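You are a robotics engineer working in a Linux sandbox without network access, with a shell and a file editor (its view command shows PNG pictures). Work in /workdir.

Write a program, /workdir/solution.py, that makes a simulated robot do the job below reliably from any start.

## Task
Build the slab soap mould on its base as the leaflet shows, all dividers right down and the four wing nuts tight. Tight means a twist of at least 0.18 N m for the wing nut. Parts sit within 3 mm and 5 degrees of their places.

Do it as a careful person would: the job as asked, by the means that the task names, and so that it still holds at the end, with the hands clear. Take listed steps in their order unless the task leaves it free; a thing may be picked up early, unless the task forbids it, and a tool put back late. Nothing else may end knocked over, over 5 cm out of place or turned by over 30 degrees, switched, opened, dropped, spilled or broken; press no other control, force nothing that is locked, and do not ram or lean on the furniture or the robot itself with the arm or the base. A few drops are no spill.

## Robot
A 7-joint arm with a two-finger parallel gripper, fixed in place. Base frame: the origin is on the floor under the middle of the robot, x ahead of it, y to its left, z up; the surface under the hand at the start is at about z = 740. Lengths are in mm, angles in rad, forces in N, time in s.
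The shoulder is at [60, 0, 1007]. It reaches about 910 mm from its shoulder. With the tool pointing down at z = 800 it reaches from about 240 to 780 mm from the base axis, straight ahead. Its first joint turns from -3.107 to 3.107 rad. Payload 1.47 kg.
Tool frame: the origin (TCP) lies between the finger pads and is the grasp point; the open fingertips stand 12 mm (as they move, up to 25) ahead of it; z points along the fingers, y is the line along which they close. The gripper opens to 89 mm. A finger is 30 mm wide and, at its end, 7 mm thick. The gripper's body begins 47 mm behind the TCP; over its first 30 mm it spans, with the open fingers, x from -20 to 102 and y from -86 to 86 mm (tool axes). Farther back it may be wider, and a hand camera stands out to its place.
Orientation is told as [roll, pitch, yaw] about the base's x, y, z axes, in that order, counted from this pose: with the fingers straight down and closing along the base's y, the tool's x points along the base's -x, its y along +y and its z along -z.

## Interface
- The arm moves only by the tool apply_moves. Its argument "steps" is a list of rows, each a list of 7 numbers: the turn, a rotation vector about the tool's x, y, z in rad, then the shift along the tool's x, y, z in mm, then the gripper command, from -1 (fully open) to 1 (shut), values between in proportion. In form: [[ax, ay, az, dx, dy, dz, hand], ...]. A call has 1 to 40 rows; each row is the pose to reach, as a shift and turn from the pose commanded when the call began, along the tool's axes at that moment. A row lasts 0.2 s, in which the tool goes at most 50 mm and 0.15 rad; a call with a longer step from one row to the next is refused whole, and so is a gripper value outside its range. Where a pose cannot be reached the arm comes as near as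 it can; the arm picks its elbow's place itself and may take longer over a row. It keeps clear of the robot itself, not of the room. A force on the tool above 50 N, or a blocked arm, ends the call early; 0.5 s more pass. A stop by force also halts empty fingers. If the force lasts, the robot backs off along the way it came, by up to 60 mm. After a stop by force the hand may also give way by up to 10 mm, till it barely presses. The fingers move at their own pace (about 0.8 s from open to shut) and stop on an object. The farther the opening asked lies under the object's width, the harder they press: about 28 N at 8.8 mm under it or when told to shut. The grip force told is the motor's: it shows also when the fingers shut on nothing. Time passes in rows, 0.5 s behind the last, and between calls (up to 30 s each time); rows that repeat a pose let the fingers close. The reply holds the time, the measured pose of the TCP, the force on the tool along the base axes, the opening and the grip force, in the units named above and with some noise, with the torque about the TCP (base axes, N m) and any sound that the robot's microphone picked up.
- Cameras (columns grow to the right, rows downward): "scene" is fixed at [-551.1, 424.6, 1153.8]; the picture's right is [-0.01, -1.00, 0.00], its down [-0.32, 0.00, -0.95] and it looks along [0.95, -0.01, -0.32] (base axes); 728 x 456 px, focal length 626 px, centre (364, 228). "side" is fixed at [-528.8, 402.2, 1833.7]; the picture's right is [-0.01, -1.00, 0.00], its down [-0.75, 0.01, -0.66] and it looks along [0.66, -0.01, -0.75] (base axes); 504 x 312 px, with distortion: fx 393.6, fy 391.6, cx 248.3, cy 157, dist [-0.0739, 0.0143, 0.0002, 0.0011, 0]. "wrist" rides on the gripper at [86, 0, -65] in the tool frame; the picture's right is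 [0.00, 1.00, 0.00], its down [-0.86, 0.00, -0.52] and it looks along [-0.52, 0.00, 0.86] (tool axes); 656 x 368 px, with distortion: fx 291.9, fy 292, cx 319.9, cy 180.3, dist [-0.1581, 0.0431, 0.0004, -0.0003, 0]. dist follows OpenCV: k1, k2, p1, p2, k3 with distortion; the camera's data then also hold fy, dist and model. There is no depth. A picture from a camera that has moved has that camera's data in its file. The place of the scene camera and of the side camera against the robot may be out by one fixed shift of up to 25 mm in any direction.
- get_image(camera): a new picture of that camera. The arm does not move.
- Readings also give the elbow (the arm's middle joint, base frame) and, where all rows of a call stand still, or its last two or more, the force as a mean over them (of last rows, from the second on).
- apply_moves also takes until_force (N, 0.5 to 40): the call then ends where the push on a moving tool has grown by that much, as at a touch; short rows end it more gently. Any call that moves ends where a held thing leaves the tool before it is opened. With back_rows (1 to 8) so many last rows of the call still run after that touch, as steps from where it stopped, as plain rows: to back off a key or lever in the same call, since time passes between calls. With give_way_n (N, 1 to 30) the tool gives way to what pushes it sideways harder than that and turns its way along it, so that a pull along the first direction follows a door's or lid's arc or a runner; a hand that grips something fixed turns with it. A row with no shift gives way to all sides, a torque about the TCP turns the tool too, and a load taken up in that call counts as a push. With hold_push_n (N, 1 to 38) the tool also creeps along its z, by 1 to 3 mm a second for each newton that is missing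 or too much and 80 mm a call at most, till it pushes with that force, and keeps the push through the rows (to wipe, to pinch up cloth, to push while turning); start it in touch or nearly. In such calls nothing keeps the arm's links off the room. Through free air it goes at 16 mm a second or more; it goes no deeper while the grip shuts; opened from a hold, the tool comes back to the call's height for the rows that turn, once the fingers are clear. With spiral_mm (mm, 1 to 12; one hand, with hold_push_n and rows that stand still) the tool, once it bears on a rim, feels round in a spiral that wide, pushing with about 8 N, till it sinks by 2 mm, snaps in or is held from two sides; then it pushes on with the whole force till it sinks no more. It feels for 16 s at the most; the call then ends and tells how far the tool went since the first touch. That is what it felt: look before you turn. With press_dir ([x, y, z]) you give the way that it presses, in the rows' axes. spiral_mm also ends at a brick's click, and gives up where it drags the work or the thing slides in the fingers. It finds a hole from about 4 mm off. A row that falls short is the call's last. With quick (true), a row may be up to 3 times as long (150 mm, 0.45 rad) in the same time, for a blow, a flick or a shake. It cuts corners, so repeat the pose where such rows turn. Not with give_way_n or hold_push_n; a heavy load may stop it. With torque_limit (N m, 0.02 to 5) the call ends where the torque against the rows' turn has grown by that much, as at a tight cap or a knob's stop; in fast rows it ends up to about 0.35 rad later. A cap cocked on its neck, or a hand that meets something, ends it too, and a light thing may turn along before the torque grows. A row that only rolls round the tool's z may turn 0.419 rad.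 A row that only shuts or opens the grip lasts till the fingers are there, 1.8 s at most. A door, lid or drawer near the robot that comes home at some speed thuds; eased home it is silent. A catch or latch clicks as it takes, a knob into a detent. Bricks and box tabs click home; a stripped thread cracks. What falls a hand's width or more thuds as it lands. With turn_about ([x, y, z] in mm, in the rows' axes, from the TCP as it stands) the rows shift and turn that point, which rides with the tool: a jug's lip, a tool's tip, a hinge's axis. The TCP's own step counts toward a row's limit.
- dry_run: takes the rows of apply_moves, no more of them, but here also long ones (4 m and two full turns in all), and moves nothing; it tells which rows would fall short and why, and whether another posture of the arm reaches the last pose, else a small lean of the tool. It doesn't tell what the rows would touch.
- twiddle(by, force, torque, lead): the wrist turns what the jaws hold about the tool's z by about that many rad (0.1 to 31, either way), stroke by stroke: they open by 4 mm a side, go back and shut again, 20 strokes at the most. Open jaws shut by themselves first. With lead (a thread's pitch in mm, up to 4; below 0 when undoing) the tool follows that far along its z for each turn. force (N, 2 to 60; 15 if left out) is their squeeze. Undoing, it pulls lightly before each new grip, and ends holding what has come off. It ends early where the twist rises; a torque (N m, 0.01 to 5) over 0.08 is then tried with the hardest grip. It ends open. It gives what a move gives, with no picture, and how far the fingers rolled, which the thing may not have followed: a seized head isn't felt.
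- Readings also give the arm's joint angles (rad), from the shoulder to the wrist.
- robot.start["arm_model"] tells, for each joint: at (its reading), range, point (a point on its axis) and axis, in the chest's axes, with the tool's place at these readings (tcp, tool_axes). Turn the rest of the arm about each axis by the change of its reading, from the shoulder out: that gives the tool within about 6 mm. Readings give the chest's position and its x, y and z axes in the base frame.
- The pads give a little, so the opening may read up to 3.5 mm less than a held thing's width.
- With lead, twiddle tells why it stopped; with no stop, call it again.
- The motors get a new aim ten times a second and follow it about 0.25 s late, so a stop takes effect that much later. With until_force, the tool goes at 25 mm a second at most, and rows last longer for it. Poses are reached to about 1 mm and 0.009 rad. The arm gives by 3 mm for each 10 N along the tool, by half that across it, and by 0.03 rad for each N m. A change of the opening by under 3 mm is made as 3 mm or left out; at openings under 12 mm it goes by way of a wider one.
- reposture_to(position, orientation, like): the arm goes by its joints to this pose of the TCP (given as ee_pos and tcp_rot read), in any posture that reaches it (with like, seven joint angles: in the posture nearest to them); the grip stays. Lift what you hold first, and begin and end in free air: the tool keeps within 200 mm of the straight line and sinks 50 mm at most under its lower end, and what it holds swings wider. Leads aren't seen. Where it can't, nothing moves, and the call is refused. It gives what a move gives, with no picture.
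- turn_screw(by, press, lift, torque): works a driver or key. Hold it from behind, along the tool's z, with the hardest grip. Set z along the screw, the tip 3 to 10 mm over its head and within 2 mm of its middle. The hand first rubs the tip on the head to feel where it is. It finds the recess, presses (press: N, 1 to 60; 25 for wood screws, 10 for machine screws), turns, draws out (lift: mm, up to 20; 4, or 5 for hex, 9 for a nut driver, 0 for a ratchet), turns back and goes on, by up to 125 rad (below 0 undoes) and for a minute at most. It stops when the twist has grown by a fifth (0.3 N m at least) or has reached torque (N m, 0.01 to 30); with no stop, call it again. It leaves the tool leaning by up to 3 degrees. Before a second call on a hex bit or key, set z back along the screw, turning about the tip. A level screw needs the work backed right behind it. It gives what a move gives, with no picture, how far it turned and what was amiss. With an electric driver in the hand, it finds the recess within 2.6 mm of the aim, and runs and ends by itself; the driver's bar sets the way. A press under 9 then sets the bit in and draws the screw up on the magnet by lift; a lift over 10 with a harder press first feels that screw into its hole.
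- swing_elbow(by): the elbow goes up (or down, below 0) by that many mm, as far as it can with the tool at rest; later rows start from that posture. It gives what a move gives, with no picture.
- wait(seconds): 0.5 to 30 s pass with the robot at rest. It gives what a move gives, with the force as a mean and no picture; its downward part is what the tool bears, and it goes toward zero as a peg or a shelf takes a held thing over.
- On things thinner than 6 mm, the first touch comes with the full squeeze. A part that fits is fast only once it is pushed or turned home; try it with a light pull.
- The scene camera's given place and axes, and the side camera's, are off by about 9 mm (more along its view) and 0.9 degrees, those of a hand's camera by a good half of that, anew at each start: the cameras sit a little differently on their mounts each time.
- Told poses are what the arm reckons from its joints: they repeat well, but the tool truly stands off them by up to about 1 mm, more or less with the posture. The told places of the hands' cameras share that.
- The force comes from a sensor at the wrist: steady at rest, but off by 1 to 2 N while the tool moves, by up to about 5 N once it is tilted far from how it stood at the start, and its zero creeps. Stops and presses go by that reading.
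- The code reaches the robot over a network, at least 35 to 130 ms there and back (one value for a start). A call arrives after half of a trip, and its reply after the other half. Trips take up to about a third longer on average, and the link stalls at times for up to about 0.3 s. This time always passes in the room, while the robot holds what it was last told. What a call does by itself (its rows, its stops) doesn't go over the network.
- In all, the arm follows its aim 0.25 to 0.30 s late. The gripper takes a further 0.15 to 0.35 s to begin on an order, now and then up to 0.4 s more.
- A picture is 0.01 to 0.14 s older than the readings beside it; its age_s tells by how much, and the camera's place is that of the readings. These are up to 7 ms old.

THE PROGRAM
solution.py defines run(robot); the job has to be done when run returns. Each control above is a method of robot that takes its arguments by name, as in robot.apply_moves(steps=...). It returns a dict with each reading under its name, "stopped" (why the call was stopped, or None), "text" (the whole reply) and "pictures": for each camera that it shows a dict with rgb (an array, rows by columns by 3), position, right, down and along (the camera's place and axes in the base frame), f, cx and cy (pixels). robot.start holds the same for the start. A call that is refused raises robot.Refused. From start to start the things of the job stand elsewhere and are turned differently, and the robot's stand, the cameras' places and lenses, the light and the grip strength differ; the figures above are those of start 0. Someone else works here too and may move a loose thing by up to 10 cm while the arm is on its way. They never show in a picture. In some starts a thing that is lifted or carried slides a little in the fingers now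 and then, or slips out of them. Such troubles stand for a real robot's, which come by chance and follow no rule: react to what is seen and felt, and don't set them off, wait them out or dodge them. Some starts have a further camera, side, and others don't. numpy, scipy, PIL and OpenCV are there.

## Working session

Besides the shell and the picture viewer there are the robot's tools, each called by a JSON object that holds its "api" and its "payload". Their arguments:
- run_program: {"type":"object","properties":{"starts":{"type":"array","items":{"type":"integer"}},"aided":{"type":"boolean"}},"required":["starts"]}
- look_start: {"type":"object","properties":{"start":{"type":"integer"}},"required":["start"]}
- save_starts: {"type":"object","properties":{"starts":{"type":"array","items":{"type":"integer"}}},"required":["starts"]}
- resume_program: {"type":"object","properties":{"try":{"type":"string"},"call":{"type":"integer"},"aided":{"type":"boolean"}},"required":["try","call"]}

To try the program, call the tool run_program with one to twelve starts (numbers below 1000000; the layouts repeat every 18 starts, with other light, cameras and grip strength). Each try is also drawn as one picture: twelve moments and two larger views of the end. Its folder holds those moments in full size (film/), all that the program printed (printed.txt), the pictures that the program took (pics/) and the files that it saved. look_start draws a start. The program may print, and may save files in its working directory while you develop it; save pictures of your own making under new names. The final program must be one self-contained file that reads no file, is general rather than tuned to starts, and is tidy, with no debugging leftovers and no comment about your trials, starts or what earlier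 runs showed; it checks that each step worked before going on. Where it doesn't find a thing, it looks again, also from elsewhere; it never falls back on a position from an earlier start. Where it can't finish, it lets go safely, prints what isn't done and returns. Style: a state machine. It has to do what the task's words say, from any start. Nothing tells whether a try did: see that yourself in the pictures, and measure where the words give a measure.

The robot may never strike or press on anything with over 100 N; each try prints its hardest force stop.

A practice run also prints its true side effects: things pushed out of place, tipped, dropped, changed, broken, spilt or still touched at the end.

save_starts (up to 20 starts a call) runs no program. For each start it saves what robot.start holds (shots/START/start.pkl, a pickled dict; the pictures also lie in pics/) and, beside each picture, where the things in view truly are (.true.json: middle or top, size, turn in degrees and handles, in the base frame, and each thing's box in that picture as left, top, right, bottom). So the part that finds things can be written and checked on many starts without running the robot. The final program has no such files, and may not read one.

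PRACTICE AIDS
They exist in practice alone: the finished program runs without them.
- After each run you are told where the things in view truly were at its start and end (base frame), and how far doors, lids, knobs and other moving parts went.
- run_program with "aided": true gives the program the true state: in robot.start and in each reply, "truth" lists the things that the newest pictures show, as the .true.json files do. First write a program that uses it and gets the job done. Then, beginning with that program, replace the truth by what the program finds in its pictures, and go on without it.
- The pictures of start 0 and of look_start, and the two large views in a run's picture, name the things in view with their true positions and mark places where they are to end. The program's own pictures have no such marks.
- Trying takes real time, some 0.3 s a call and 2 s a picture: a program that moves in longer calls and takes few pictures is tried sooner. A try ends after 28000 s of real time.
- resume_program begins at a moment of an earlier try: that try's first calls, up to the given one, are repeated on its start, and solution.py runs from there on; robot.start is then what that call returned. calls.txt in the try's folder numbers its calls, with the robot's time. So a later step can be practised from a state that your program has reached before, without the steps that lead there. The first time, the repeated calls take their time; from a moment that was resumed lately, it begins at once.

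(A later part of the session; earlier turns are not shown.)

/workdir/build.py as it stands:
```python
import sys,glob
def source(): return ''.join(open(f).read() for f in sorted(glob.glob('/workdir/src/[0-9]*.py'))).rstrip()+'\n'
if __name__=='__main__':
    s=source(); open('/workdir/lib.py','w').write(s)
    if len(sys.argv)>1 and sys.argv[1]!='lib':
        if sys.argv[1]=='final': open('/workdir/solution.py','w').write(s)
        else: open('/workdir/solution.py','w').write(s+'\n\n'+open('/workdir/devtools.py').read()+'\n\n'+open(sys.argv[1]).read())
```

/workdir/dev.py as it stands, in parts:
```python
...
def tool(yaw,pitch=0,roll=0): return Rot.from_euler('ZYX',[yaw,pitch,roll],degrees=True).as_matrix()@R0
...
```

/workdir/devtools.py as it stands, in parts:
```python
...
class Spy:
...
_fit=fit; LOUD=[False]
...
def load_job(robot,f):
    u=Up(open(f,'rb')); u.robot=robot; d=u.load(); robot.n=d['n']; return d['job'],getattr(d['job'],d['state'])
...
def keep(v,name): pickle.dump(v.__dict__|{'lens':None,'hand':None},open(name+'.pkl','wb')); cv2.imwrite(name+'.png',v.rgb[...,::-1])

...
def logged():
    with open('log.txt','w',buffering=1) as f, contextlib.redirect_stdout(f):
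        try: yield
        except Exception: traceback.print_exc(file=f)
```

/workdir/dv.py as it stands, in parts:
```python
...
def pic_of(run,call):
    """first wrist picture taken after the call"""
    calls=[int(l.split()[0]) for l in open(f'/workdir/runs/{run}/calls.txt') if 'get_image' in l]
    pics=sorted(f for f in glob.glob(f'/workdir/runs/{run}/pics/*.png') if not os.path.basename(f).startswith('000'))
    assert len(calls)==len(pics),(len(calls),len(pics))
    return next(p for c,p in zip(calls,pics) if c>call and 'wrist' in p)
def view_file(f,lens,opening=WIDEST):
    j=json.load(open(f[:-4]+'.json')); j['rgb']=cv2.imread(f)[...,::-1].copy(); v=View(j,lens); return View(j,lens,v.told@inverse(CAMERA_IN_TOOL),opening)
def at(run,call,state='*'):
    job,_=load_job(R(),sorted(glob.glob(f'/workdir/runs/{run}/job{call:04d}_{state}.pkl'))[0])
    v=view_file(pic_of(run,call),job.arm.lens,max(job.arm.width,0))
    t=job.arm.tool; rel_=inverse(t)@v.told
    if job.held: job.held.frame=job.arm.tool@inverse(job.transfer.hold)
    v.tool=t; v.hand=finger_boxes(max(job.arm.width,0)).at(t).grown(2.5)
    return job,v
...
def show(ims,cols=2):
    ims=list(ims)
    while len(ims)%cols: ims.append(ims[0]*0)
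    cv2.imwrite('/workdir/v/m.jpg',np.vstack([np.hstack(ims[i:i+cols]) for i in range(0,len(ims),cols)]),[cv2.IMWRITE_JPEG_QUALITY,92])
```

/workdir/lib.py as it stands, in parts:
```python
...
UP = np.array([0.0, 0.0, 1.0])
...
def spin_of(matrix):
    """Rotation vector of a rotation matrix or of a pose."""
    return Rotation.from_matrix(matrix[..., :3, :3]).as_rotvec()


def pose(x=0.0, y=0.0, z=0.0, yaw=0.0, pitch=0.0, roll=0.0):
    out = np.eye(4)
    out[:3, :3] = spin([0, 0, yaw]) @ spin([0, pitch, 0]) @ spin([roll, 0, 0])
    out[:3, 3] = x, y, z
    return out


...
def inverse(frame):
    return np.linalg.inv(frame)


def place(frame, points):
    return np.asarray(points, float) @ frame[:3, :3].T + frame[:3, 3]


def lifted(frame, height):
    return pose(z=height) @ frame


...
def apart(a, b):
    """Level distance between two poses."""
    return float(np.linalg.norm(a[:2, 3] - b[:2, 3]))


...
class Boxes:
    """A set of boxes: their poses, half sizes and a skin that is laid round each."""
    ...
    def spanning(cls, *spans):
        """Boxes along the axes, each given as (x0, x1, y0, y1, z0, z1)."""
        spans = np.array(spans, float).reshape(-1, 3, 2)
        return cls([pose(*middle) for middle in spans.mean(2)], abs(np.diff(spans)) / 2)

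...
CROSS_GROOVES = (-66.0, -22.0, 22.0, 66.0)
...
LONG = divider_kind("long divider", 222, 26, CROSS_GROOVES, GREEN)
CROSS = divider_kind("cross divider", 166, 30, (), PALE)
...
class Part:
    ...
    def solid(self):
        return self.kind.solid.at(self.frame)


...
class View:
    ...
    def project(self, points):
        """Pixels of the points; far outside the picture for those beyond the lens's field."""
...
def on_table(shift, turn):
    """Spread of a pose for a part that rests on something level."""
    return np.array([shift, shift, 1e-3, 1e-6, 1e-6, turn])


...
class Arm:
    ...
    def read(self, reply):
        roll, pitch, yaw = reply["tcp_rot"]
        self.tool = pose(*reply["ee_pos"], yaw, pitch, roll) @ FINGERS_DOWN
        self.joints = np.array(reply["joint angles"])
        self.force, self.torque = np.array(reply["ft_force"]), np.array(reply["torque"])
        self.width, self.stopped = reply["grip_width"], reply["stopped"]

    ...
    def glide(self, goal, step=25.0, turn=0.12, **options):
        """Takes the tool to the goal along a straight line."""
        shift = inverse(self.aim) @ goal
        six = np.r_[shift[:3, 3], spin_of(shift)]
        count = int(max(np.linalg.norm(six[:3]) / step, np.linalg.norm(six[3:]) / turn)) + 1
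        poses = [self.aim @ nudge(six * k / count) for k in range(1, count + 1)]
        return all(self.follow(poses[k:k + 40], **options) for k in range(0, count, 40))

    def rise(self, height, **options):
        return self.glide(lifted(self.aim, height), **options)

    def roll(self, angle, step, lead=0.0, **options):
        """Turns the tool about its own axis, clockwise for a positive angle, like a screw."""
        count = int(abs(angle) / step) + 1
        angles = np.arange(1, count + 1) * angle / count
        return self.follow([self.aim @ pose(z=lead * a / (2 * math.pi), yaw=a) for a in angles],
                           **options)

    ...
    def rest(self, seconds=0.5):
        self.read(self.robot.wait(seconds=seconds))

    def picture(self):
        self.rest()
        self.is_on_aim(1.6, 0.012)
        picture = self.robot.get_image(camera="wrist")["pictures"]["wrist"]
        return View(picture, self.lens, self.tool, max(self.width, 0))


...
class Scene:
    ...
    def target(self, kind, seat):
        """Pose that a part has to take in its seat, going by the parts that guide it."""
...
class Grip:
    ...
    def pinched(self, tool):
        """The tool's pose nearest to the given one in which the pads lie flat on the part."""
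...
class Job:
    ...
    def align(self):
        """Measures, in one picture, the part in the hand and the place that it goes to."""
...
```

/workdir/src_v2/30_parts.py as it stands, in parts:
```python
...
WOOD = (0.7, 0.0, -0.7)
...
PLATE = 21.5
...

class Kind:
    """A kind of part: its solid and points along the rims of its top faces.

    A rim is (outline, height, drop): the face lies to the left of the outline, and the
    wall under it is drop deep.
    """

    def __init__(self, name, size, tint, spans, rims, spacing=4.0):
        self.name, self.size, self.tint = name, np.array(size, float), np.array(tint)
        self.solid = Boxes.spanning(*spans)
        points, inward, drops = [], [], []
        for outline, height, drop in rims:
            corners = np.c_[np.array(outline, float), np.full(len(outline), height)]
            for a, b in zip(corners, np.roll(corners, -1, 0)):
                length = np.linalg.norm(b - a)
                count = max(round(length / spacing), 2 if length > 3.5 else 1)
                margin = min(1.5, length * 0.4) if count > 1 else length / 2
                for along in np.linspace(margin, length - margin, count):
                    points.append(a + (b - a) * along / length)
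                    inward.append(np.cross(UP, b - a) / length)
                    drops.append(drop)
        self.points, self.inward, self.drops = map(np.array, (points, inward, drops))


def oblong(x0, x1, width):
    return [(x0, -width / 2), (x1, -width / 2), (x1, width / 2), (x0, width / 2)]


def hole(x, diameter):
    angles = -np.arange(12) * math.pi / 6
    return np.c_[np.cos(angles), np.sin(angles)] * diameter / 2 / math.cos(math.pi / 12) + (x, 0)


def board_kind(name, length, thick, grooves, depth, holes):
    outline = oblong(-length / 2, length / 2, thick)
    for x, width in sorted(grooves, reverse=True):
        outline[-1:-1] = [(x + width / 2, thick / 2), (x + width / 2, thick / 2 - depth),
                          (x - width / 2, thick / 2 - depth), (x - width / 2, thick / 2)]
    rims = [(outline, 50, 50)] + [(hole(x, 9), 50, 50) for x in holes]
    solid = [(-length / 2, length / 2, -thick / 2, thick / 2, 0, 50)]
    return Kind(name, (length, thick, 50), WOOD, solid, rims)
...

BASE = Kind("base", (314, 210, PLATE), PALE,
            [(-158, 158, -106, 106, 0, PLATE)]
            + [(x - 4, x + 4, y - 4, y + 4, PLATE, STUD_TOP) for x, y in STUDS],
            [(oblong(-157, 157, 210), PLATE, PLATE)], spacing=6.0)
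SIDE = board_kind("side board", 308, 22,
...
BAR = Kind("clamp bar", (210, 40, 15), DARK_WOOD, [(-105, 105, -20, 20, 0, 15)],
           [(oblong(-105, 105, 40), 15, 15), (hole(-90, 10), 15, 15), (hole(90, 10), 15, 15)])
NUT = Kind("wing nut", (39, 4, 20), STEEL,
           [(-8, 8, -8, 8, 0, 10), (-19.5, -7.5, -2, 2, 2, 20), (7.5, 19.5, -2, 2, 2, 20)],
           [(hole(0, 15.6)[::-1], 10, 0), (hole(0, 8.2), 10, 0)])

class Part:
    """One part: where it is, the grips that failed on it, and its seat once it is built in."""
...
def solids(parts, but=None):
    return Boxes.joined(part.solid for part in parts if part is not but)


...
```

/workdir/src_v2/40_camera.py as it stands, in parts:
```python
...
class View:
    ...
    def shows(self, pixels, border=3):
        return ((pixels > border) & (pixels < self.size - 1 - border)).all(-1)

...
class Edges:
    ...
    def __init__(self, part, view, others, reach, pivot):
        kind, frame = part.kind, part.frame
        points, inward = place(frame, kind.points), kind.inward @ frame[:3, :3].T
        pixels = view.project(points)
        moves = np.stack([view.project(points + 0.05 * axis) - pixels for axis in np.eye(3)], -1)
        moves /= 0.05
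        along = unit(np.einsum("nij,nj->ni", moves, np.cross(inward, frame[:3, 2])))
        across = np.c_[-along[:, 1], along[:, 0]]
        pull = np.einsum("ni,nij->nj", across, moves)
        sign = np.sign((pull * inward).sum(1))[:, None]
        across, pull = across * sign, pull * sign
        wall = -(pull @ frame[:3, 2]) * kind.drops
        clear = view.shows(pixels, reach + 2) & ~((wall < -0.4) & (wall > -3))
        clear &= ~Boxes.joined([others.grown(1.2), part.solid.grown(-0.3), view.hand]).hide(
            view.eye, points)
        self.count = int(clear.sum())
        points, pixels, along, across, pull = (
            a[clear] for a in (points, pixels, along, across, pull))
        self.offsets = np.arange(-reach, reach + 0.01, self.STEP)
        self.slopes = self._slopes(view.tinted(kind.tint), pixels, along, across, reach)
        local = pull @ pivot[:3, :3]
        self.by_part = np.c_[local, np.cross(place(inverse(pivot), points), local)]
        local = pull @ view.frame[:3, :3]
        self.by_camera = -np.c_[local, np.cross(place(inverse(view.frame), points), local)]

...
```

View /workdir/v/m.jpg

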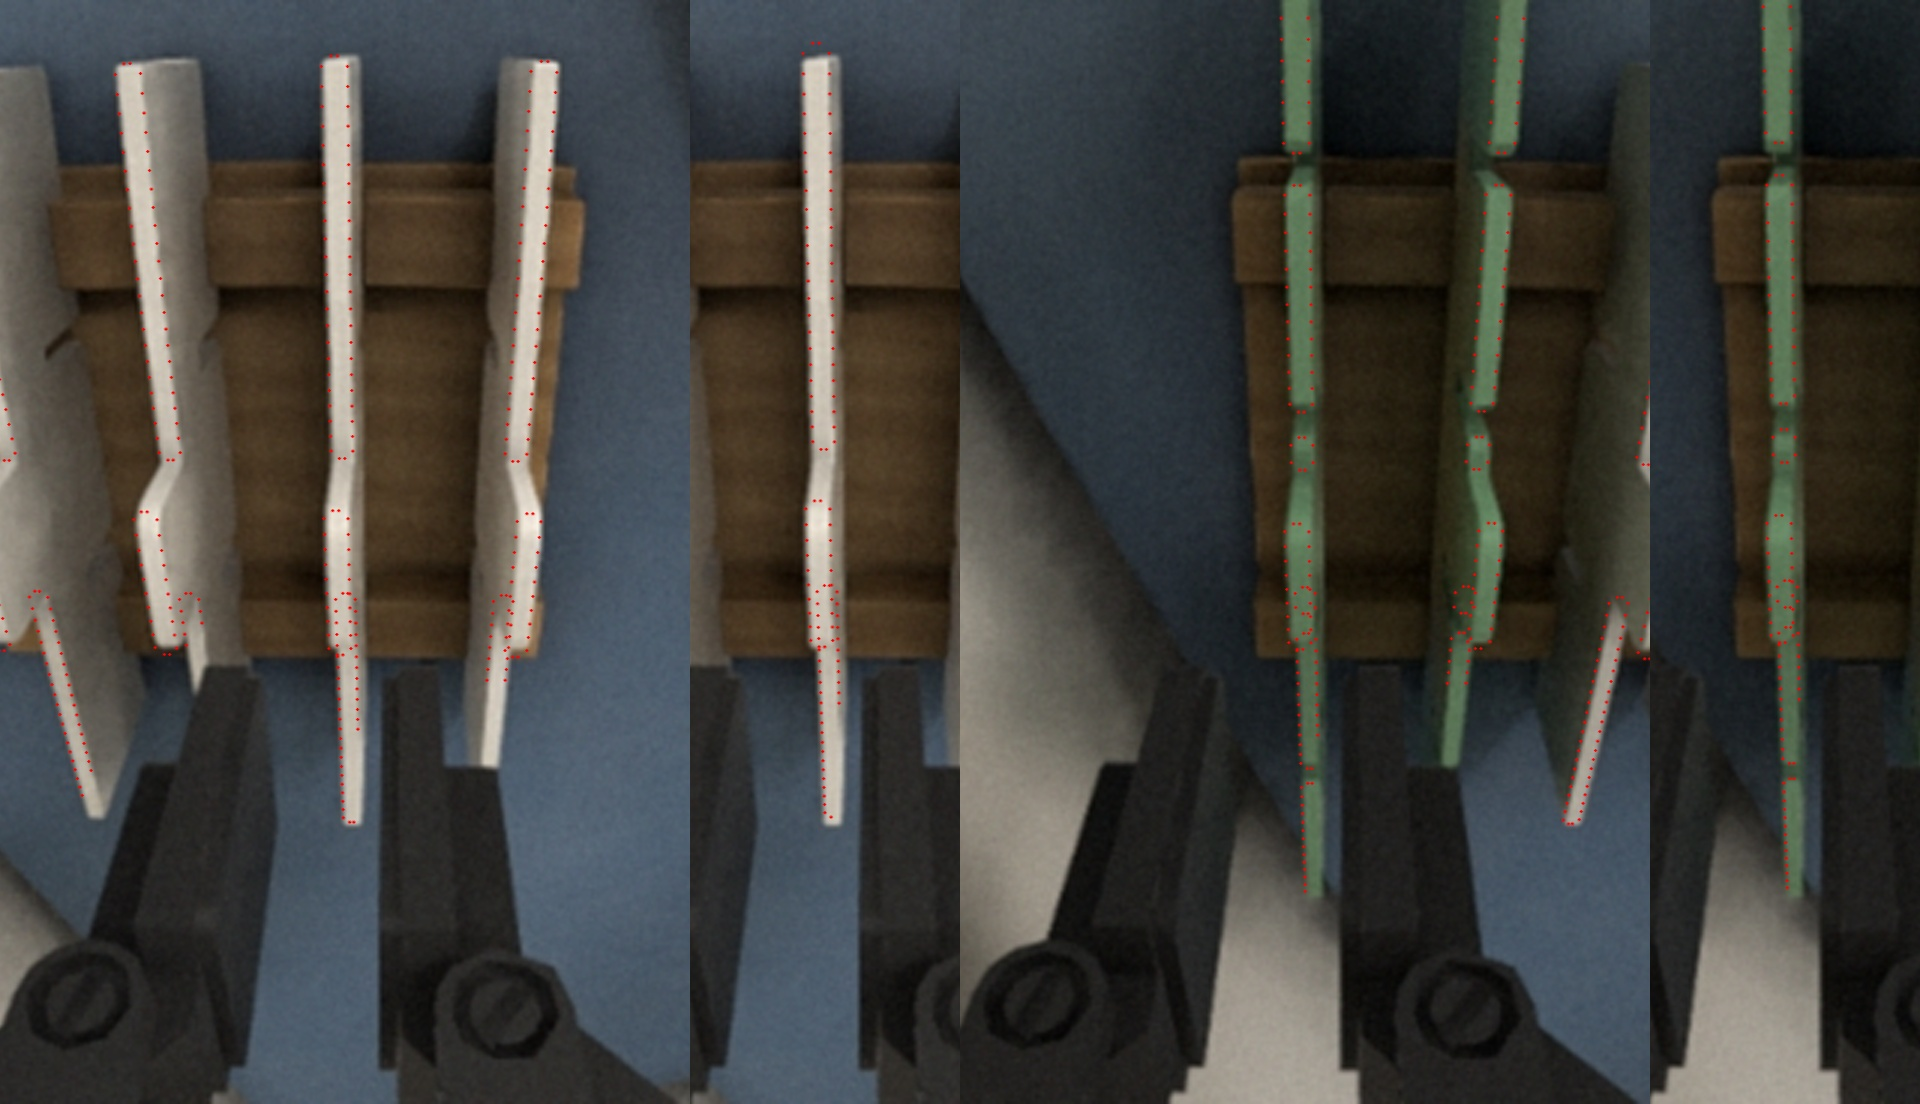

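```bash
cd /workdir; ls runs/026_start13/*_align.pkl | xargs -n1 basename | tr '\n' ' '; cat > x_d.py <<'E'
def run(robot):
    with logged():
        robot=Spy(robot,False); robot.loud=()
        f=[f for f in sorted(__import__('glob').glob('/workdir/runs/026_start13/*_align.pkl'))]
        t=robot.start['time_s']
        calls={int(l.split()[0]):float(l.split()[1]) for l in open('/workdir/runs/026_start13/calls.txt') if l[0].isdigit()}
        job,state=load_job(robot,min(f,key=lambda x:abs(calls[int(x[-14:-10])]-t)))
        job.refit_held=lambda v:None
        job.align(); arm=job.arm; k=job.held.kind; print(k.name)
        T=job.transfer; tgt=job.scene.target(k,T.seat)@T.flip; depth=7 if k is not CROSS else 12
        def trial(dx,dy,yaw=0,depth=depth,force=2):
            s=tgt@pose(dx,dy,0,yaw)@T.hold
            arm.glide(lifted(s,53),step=5); arm.rest(); f0,m0=arm.force,arm.torque
            ok=arm.glide(lifted(s,50-depth),step=1.5,until_force=force); arm.rest()
            R=tgt[:3,:3].T
            print(f'{dx} {dy} {yaw}: ok={ok} z={arm.tool[2,3]-s[2,3]:.1f} off={(R@(arm.tool[:3,3]-s[:3,3]))[:2]} F={R@(arm.force-f0)} M={R@(arm.torque-m0)}')
            arm.rise(s[2,3]+54-arm.aim[2,3],step=3)
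        for dx,dy in [(0,0),(0,.7),(0,-.7),(0,1.2),(0,-1.2),(0,2),(0,-2),(1,0),(-1,0),(1.6,0),(-1.6,0),(2.4,0),(-2.4,0),(0,0)]: trial(dx,dy)
        keep(arm.picture(),'a')
        s=tgt@pose(3.5)@T.hold
        arm.glide(lifted(s,53),step=5); arm.rest(); f0,m0=arm.force,arm.torque; R=tgt[:3,:3].T
        for z in (51,50,49,48,47,46,44,42):
            arm.glide(lifted(s,z),step=1); arm.rest(); print(z,f'{arm.tool[2,3]-s[2,3]:.1f}',R@(arm.force-f0),R@(arm.torque-m0))
        arm.rise(30,step=5); keep(arm.picture(),'b')
E
python3 build.py x_d.py
```

```text
job0065_align.pkl job0098_align.pkl job0120_align.pkl job0142_align.pkl job0163_align.pkl job0185_align.pkl job0208_align.pkl job0236_align.pkl job0260_align.pkl job0282_align.pkl job0304_align.pkl job0339_align.pkl 
```

{"api": "resume_program", "payload": {"try": "026_start13", "call": 120, "aided": true}}

```text
start 13: the program ran to its end; ended at 313 s after 95 calls; force stops 0; side effects: slab end is still touched; picture: runs/027_start13/film.png
truly, at the start (base frame, mm): mould base middle [396.0, 560.0, 791.0], turned -48.0 degrees; side board middle [195.0, 642.0, 765.0], turned -134.0 degrees; end board middle [89.0, 705.0, 765.0], turned -136.0 degrees; clamp bar middle [213.0, 466.0, 747.0], turned 47.0 degrees; side board middle [180.0, 733.0, 765.0], turned -134.0 degrees; end board middle [104.0, 818.0, 765.0], turned -131.0 degrees; clamp bar middle [379.0, 267.0, 747.0], turned 49.0 degrees; long divider middle [692.0, 326.0, 779.0], turned 36.0 degrees; long divider middle [711.0, 300.0, 779.0], turned 36.0 degrees; cross divider middle [617.0, 430.0, 779.0], turned 36.0 degrees; cross divider middle [636.0, 404.0, 779.0], turned 36.0 degrees; cross divider middle [655.0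, 378.0, 779.0], turned 36.0 degrees; cross divider middle [673.0, 352.0, 779.0], turned 36.0 degrees; wing nut middle [483.0, 290.0, 750.0], turned 6.0 degrees; wing nut middle [580.0, 178.0, 748.0], turned 178.0 degrees; wing nut middle [512.0, 187.0, 750.0], turned 38.0 degrees
truly, at the end (base frame, mm): mould base middle [371.0, 537.0, 791.0], turned -49.0 degrees; side board middle [437.0, 597.0, 787.0], turned 131.0 degrees; end board middle [89.0, 705.0, 765.0], turned -136.0 degrees; clamp bar middle [213.0, 466.0, 747.0], turned 47.0 degrees; side board middle [303.0, 477.0, 787.0], turned -48.0 degrees; end board middle [291.0, 619.0, 857.0], turned -138.0 degrees; clamp bar middle [379.0, 267.0, 747.0], turned 49.0 degrees; long divider middle [692.0, 326.0, 779.0], turned 36.0 degrees; long divider middle [711.0, 300.0, 779.0], turned 36.0 degrees; cross divider middle [617.0, 430.0, 779.0], turned 36.0 degrees; cross divider middle [636.0, 404.0, 779.0], turned 36.0 degrees; cross divider middle [655.0, 378.0, 779.0], turned 36.0 degrees; cross divider middle [673.0, 352.0, 779.0], turned 36.0 degrees; wing nut middle [483.0, 290.0, 750.0], turned 6.0 degrees; wing nut middle [580.0, 178.0, 748.0], turned 178.0 degrees; wing nut middle [512.0, 187.0, 750.0], turned 38.0 degrees
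```

{"api": "resume_program", "payload": {"try": "026_start13", "call": 208, "aided": true}}

```text
start 13: the program ran to its end; ended at 466 s after 95 calls; force stops 0; side effects: slab cross is still touched; picture: runs/028_start13/film.png
truly, at the start (base frame, mm): mould base middle [396.0, 560.0, 791.0], turned -48.0 degrees; side board middle [195.0, 642.0, 765.0], turned -134.0 degrees; end board middle [89.0, 705.0, 765.0], turned -136.0 degrees; clamp bar middle [213.0, 466.0, 747.0], turned 47.0 degrees; side board middle [180.0, 733.0, 765.0], turned -134.0 degrees; end board middle [104.0, 818.0, 765.0], turned -131.0 degrees; clamp bar middle [379.0, 267.0, 747.0], turned 49.0 degrees; long divider middle [692.0, 326.0, 779.0], turned 36.0 degrees; long divider middle [711.0, 300.0, 779.0], turned 36.0 degrees; cross divider middle [617.0, 430.0, 779.0], turned 36.0 degrees; cross divider middle [636.0, 404.0, 779.0], turned 36.0 degrees; cross divider middle [655.0, 378.0, 779.0], turned 36.0 degrees; cross divider middle [673.0, 352.0, 779.0], turned 36.0 degrees; wing nut middle [483.0, 290.0, 750.0], turned 6.0 degrees; wing nut middle [580.0, 178.0, 748.0], turned 178.0 degrees; wing nut middle [512.0, 187.0, 750.0], turned 38.0 degrees
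truly, at the end (base frame, mm): mould base middle [371.0, 537.0, 791.0], turned -49.0 degrees; side board middle [438.0, 597.0, 787.0], turned 131.0 degrees; end board middle [446.0, 453.0, 787.0], turned 42.0 degrees; clamp bar middle [213.0, 466.0, 747.0], turned 47.0 degrees; side board middle [303.0, 477.0, 787.0], turned -49.0 degrees; end board middle [295.0, 623.0, 787.0], turned -138.0 degrees; clamp bar middle [379.0, 267.0, 747.0], turned 49.0 degrees; long divider middle [391.0, 556.0, 795.0], turned -48.0 degrees; long divider middle [350.0, 520.0, 795.0], turned -48.0 degrees; cross divider middle [617.0, 430.0, 779.0], turned 36.0 degrees; cross divider middle [636.0, 404.0, 779.0], turned 36.0 degrees; cross divider middle [417.0, 491.0, 868.0], turned 42.0 degrees; cross divider middle [673.0, 352.0, 779.0], turned 36.0 degrees; wing nut middle [483.0, 290.0, 750.0], turned 6.0 degrees; wing nut middle [580.0, 178.0, 748.0], turned 178.0 degrees; wing nut middle [512.0, 187.0, 750.0], turned 38.0 degrees
```

```bash
cd /workdir; cat runs/027_start13/log.txt runs/028_start13/log.txt
```

```text
end board
0 0 0: ok=True z=43.7 off=[-0.23  0.62] F=[-0.13 -0.15  0.  ] M=[ 0.06 -0.03 -0.04]
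0 0.7 0: ok=True z=43.3 off=[-0.16 -0.  ] F=[0.13 0.15 0.  ] M=[-0.06  0.03  0.03]
0 -0.7 0: ok=True z=43.4 off=[-0.13  0.83] F=[ 0.37 -0.19  0.2 ] M=[ 0.03  0.05 -0.02]
0 1.2 0: ok=False z=48.5 off=[-0.11 -0.14] F=[-0.19 -0.37  0.1 ] M=[ 0.05 -0.05 -0.02]
0 -1.2 0: ok=False z=50.5 off=[-0.63  0.17] F=[0.13 0.15 0.1 ] M=[ 0.03  0.02 -0.02]
0 2 0: ok=False z=48.4 off=[-0.49 -0.47] F=[ 0.14 -1.2   0.1 ] M=[-0.18  0.    0.03]
0 -2 0: ok=False z=50.8 off=[-0.8   0.32] F=[-0.01  0.14  0.7 ] M=[-0.02 -0.01  0.03]
1 0 0: ok=True z=43.0 off=[-0.21  0.26] F=[-0.21 -0.08  0.  ] M=[0.02 0.01 0.  ]
-1 0 0: ok=False z=49.4 off=[-0.38 -0.22] F=[ 0.22 -0.2  -0.1 ] M=[ 0.05  0.03 -0.01]
1.6 0 0: ok=False z=50.2 off=[-0.16 -0.06] F=[-0.96 -0.62  1.2 ] M=[ 0.04  0.09 -0.01]
-1.6 0 0: ok=False z=49.5 off=[-0.2  -0.39] F=[ 0.55  0.31 -0.1 ] M=[-0.04  0.08  0.01]
2.4 0 0: ok=False z=50.4 off=[-0.34  0.33] F=[-2.24 -0.55  1.4 ] M=[ 0.02  0.13 -0.01]
-2.4 0 0: ok=False z=49.9 off=[ 0.25 -0.34] F=[ 1.08 -0.29  1.3 ] M=[0.03 0.18 0.  ]
0 0 0: ok=True z=43.2 off=[ 0.25 -0.2 ] F=[ 0.02 -0.42  0.  ] M=[ 0.06  0.01 -0.03]
51 51.1 [0.21 0.08 0.  ] [-0.02  0.03  0.01]
50 50.7 [-0.28 -0.02  2.2 ] [-0.05  0.03  0.01]
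49 50.6 [-0.09  0.35  3.2 ] [-0.04 -0.02  0.02]
48 50.6 [0.53 0.6  4.7 ] [-0.   -0.06  0.02]
47 50.6 [0.94 0.9  6.  ] [ 0.01 -0.13  0.04]
46 50.6 [1.28 1.14 7.3 ] [ 0.03 -0.18  0.04]
44 49.6 [0.16 0.93 8.4 ] [ 0.01 -0.11  0.03]
42 48.4 [-0.48  0.96  8.6 ] [-0.02 -0.11  0.04]
cross divider
0 0 0: ok=True z=38.4 off=[-0.11 -0.14] F=[ 0.22 -0.06 -0.1 ] M=[ 0.03  0.03 -0.01]
0 0.7 0: ok=True z=38.0 off=[ 0.02 -0.55] F=[-0.21 -0.08  0.3 ] M=[-0.01 -0.02 -0.01]
0 -0.7 0: ok=True z=38.3 off=[-0.14 -0.08] F=[ 0.01 -0.14  0.3 ] M=[ 0.04 -0.01  0.  ]
0 1.2 0: ok=False z=37.9 off=[ 0.08 -0.83] F=[ 0.1  -0.49  0.6 ] M=[-0.09  0.   -0.07]
0 -1.2 0: ok=True z=37.8 off=[0.08 0.22] F=[0.04 0.5  0.  ] M=[-0.03 -0.02 -0.03]
0 2 0: ok=False z=48.6 off=[ 0.23 -0.56] F=[-0.4  -0.45  0.5 ] M=[-0.2  -0.03 -0.08]
0 -2 0: ok=False z=46.6 off=[0.27 0.33] F=[0.48 0.24 0.3 ] M=[0.02 0.08 0.  ]
1 0 0: ok=True z=37.4 off=[-0.17 -0.44] F=[-0.55 -0.31 -0.3 ] M=[-0.    0.01  0.  ]
-1 0 0: ok=True z=37.7 off=[-0.01 -0.4 ] F=[-0.13 -0.15 -0.3 ] M=[-0.01 -0.02  0.01]
1.6 0 0: ok=False z=48.4 off=[0.05 0.18] F=[-0.34 -0.23  1.4 ] M=[0.05 0.02 0.  ]
-1.6 0 0: ok=True z=37.0 off=[ 0.3  -0.28] F=[ 0.22 -0.06  0.1 ] M=[0.01 0.04 0.  ]
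2.4 0 0: ok=False z=49.2 off=[0.09 0.37] F=[-1.11 -0.49  0.6 ] M=[ 0.06 -0.1   0.01]
-2.4 0 0: ok=False z=45.7 off=[ 0.31 -0.11] F=[ 0.36 -0.05 -0.5 ] M=[ 0.   -0.07  0.01]
0 0 0: ok=True z=38.5 off=[ 0.04 -0.27] F=[-0.14 -0.01  0.3 ] M=[-0.01 -0.02  0.01]
51 51.4 [0.  0.  0.2] [ 0.01 -0.01  0.01]
50 50.5 [-0.06 -0.22  0.2 ] [ 0.04 -0.01  0.  ]
49 49.4 [0.06 0.22 0.9 ] [-0.   -0.05  0.01]
48 49.1 [0.07 0.07 2.1 ] [-0.   -0.18  0.01]
47 48.9 [-0.55 -0.31  3.8 ] [ 0.03 -0.27  0.  ]
46 48.7 [ 0.37 -0.19  3.7 ] [ 0.04 -0.29  0.01]
44 48.1 [-1.1  -0.63  6.4 ] [ 0.02 -0.39 -0.01]
42 45.7 [-1.47 -0.3   6.6 ] [ 0.08 -0.39  0.03]
```

```bash
cd /workdir; cat > q18.py <<'E'
exec(open('dv.py').read())
def face(v,p,x0,x1,side,k=7,z0=10):
    x,z=np.meshgrid(np.arange(x0,x1,1/k),np.arange(72,z0,-1/k)); P=place(p.frame,np.dstack([x,np.full_like(x,side*2),z]))
    im=cv2.remap(np.ascontiguousarray(v.rgb[...,::-1]),v.project(P).astype(np.float32),None,cv2.INTER_CUBIC); im=np.uint8(np.clip((im-20.)*1.7,0,255))
    for f,h in zip(p.kind.solid.frames,p.kind.solid.halves):
        a=f[:3,3]-h; b=f[:3,3]+h; cv2.rectangle(im,(int((a[0]-x0)*k),int((72-a[2])*k)),(int((b[0]-x0)*k),int((72-b[2])*k)),(0,0,255),1)
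    if p.kind is LONG:
      for g in CROSS_GROOVES: cv2.rectangle(im,(int((g-2.5-x0)*k),int((72-46)*k)),(int((g+2.5-x0)*k),int((72-23)*k)),(0,0,255),1)
    return im
ims=[]
for c,kind in ((208,LONG),(236,LONG),(304,CROSS)):
    job,v=at('026_start13',c,'align'); sc=job.scene; _fit(sc.mould,[v],job.held.solid,on_table(1.5,.008))
    L=[q for q in sc.built if q.kind is kind]; L.sort(key=lambda q:-abs(place(inverse(q.frame),v.eye)[1]))
    q=L[0 if kind is LONG else -1]; _fit([q],[v],job.held.solid,on_table(.5,.003)); e=place(inverse(q.frame),v.eye); print(e)
    ims.append(face(v,q,-85,85,np.sign(e[1]),8,16))
show(ims,1)
E
python3 q18.py
```

```text
[  61.33 -118.08  199.4 ]
[  16.79 -117.32  199.33]
[-91.46 -62.48 192.11]
```

View /workdir/v/m.jpg

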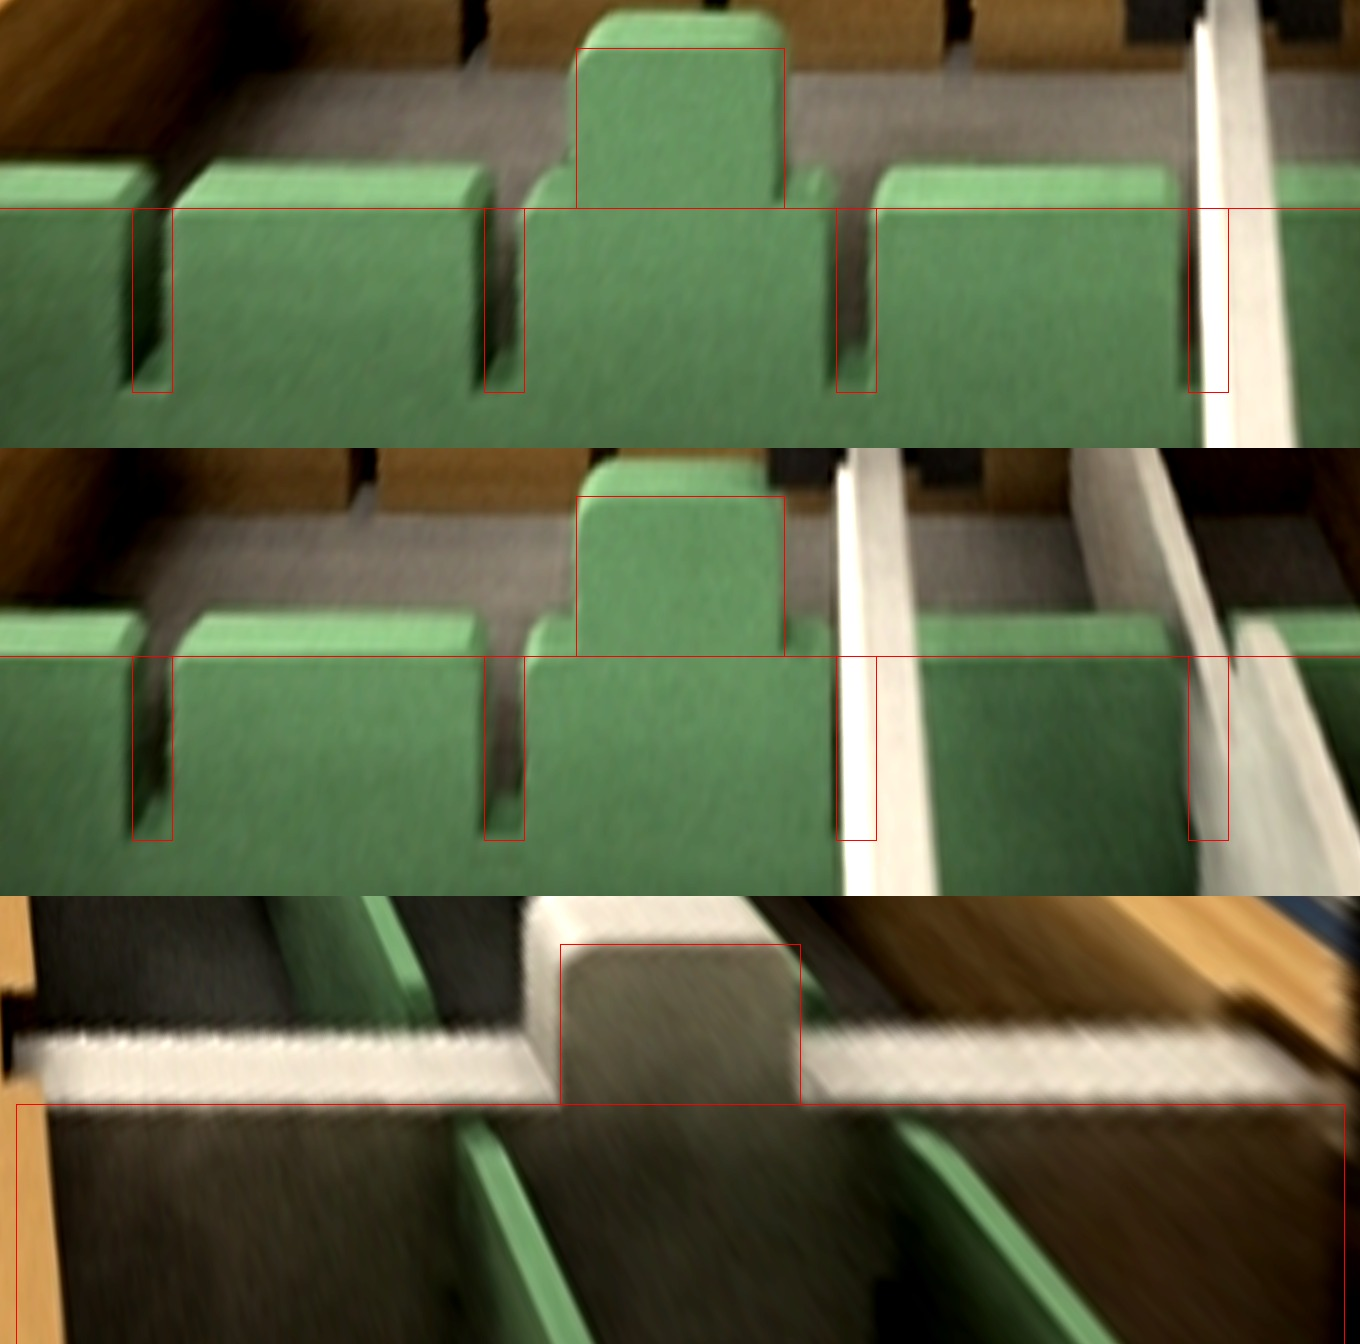

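```bash
cd /workdir; python3 - <<'E'
def sub(f,a,b,n=1):
    s=open(f).read(); assert s.count(a)>=1,(f,a); open(f,'w').write(s.replace(a,b,n))
f='src/30_parts.py'
s=open(f).read()
a=s.index('class Kind:'); b=s.index('BASE = Kind')
s=s[:a]+'''class Kind:
    """A kind of part: its solid, and points along the rims of its top faces.

    A rim is (start, end, drop, sheer): the face lies to its left and the wall under it is drop
    deep. A sheer rim cannot be told from its wall, so it shows only where that is hidden.
    """

    def __init__(self, name, size, tint, spans, rims, spacing=4.0):
        self.name, self.size, self.tint = name, np.array(size, float), np.array(tint)
        self.solid = Boxes.spanning(*spans)
        rows = []
        for start, end, drop, sheer in rims:
            way = np.subtract(end, start)
            length = np.linalg.norm(way)
            count = max(round(length / spacing), 2 if length > 3.5 else 1)
            margin = min(1.5, length * 0.4) if count > 1 else length / 2
            rows += [(start + way * along / length, np.cross(UP, way) / length, drop, sheer)
                     for along in np.linspace(margin, length - margin, count)]
        self.points, self.inward, self.drops, self.sheer = map(np.array, zip(*rows))


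def rims_round(outline, height, drop):
    corners = np.c_[np.array(outline, float), np.full(len(outline), height)]
    return [(start, end, drop, False) for start, end in zip(corners, np.roll(corners, -1, 0))]


def oblong(x0, x1, width):
    return [(x0, -width / 2), (x1, -width / 2), (x1, width / 2), (x0, width / 2)]


def hole(x, diameter):
    angles = -np.arange(12) * math.pi / 6
    return np.c_[np.cos(angles), np.sin(angles)] * diameter / 2 / math.cos(math.pi / 12) + (x, 0)


def board_kind(name, length, thick, grooves, depth, holes):
    outline = oblong(-length / 2, length / 2, thick)
    for x, width in sorted(grooves, reverse=True):
        outline[-1:-1] = [(x + width / 2, thick / 2), (x + width / 2, thick / 2 - depth),
                          (x - width / 2, thick / 2 - depth), (x - width / 2, thick / 2)]
    rims = [rim for line in [outline] + [hole(x, 9) for x in holes]
            for rim in rims_round(line, 50, 50)]
    solid = [(-length / 2, length / 2, -thick / 2, thick / 2, 0, 50)]
    return Kind(name, (length, thick, 50), WOOD, solid, rims)


def divider_kind(name, length, tab, slots, tint):
    cuts = sorted([-length / 2, length / 2, -tab / 2, tab / 2]
                  + [x + side for x in slots for side in (-3.5, 3.5)])
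    tops = [(a, b, 46) for a, b in zip(cuts[::2], cuts[1::2])] + [(3 - tab / 2, tab / 2 - 3, 66)]
    rims = [rim for a, b, z in tops for rim in rims_round(oblong(a, b, 4), z, z)[::2]]
    for side in (-1, 1):
        ends = [(side * length / 2, 46, 46), (side * length / 2, 0, -46)]
        ends += [(x - side * 2.5, 45, 22) for x in slots]
        rims += [((x, -2 * side, z), (x, 2 * side, z), drop, True) for x, z, drop in ends]
    solid = [(-length / 2, length / 2, -2, 2, 0, 44.5), (-tab / 2, tab / 2, -2, 2, 44.5, 66)]
    return Kind(name, (length, 4, 66), tint, solid, rims, spacing=3.0)


'''+s[b:]
s=s.replace('[(oblong(-157, 157, 210), PLATE, PLATE)], spacing=6.0)','rims_round(oblong(-157, 157, 210), PLATE, PLATE), spacing=6.0)')
s=s.replace('''           [(oblong(-105, 105, 40), 15, 15), (hole(-90, 10), 15, 15), (hole(90, 10), 15, 15)])''','''           [rim for line in (oblong(-105, 105, 40), hole(-90, 10), hole(90, 10))
            for rim in rims_round(line, 15, 15)])''')
s=s.replace('''           [(hole(0, 15.6)[::-1], 10, 0), (hole(0, 8.2), 10, 0)])''','''           rims_round(hole(0, 15.6)[::-1], 10, 0) + rims_round(hole(0, 8.2), 10, 0))''')
open(f,'w').write(s)
sub('src/40_camera.py','''        clear = view.shows(pixels, reach + 2) & ~((wall < -0.4) & (wall > -3))
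''','''        clear = view.shows(pixels, reach + 2) & ((wall > -0.4) | (wall < -3) & ~kind.sheer)
''')
E
python3 build.py lib; cat > q19.py <<'E'
exec(open('dv.py').read())
def r3(a,b): d=inverse(a)@b; return f'[{d[0,3]:5.2f} {d[1,3]:5.2f} {d[2,3]:5.2f} {1000*spin_of(d)[1]:3.0f} {1000*spin_of(d)[2]:2.0f}]'
for run in sys.argv[1:]:
  G=sorted(glob.glob(f'runs/{run}/*_grasp.pkl')); A=[int(a[-14:-10]) for a in sorted(glob.glob(f'runs/{run}/*_align.pkl'))]; C=[int(a[-14:-10]) for a in sorted(glob.glob(f'runs/{run}/*_choose.pkl'))]
  for g in G:
    c=int(g[-14:-10]); job,vA=at(run,c,'grasp'); T=job.transfer; k=T.part.kind; f0=T.part.frame
    jc,_=at(run,max(x for x in C if x<c),'choose'); vP=view_file(pic_of(run,max(x for x in C if x<c)),job.arm.lens,k.size[1]+11)
    p=min(jc.scene.loose,key=lambda q:apart(q.frame,f0)); fs=p.frame; sP=_fit([p],[vP],solids(jc.scene.parts,p),on_table(2,.015))
    out=f'{k.name[:5]} surv {r3(f0,fs)[:6]} appr {sP:.2f}{r3(f0,p.frame)[:6]}'
    hold=T.grip.pinched(inverse(f0)@job.arm.tool)
    jb,vB=at(run,min(x for x in A if x>c),'align')
    for name,v,t in (('A',vA,job.arm.tool),('B',vB,jb.arm.tool)):
        for sp in ([2,.3,.3,.003,.002,.003],[2,.3,1.5,.003,.025,.003]):
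            q=Part(k,t@inverse(hold)); s=_fit([q],[v],Boxes([],[]),np.array(sp)); out+=f' {name}{s:.2f}{r3(t@inverse(hold),q.frame)}'
    print(out)
E
python3 q19.py 026_start9 026_start13
```

```text
Traceback (most recent call last):
  File "/workdir/q19.py", line 4, in <module>
    G=sorted(glob.glob(f'runs/{run}/*_grasp.pkl')); A=[int(a[-14:-10]) for a in sorted(glob.glob(f'runs/{run}/*_align.pkl'))]; C=[int(a[-14:-10]) for a in sorted(glob.glob(f'runs/{run}/*_choose.pkl'))]
                                                                                                                                  ~~~^^^^^^^^^^^^
ValueError: invalid literal for int() with base 10: '055_'
```

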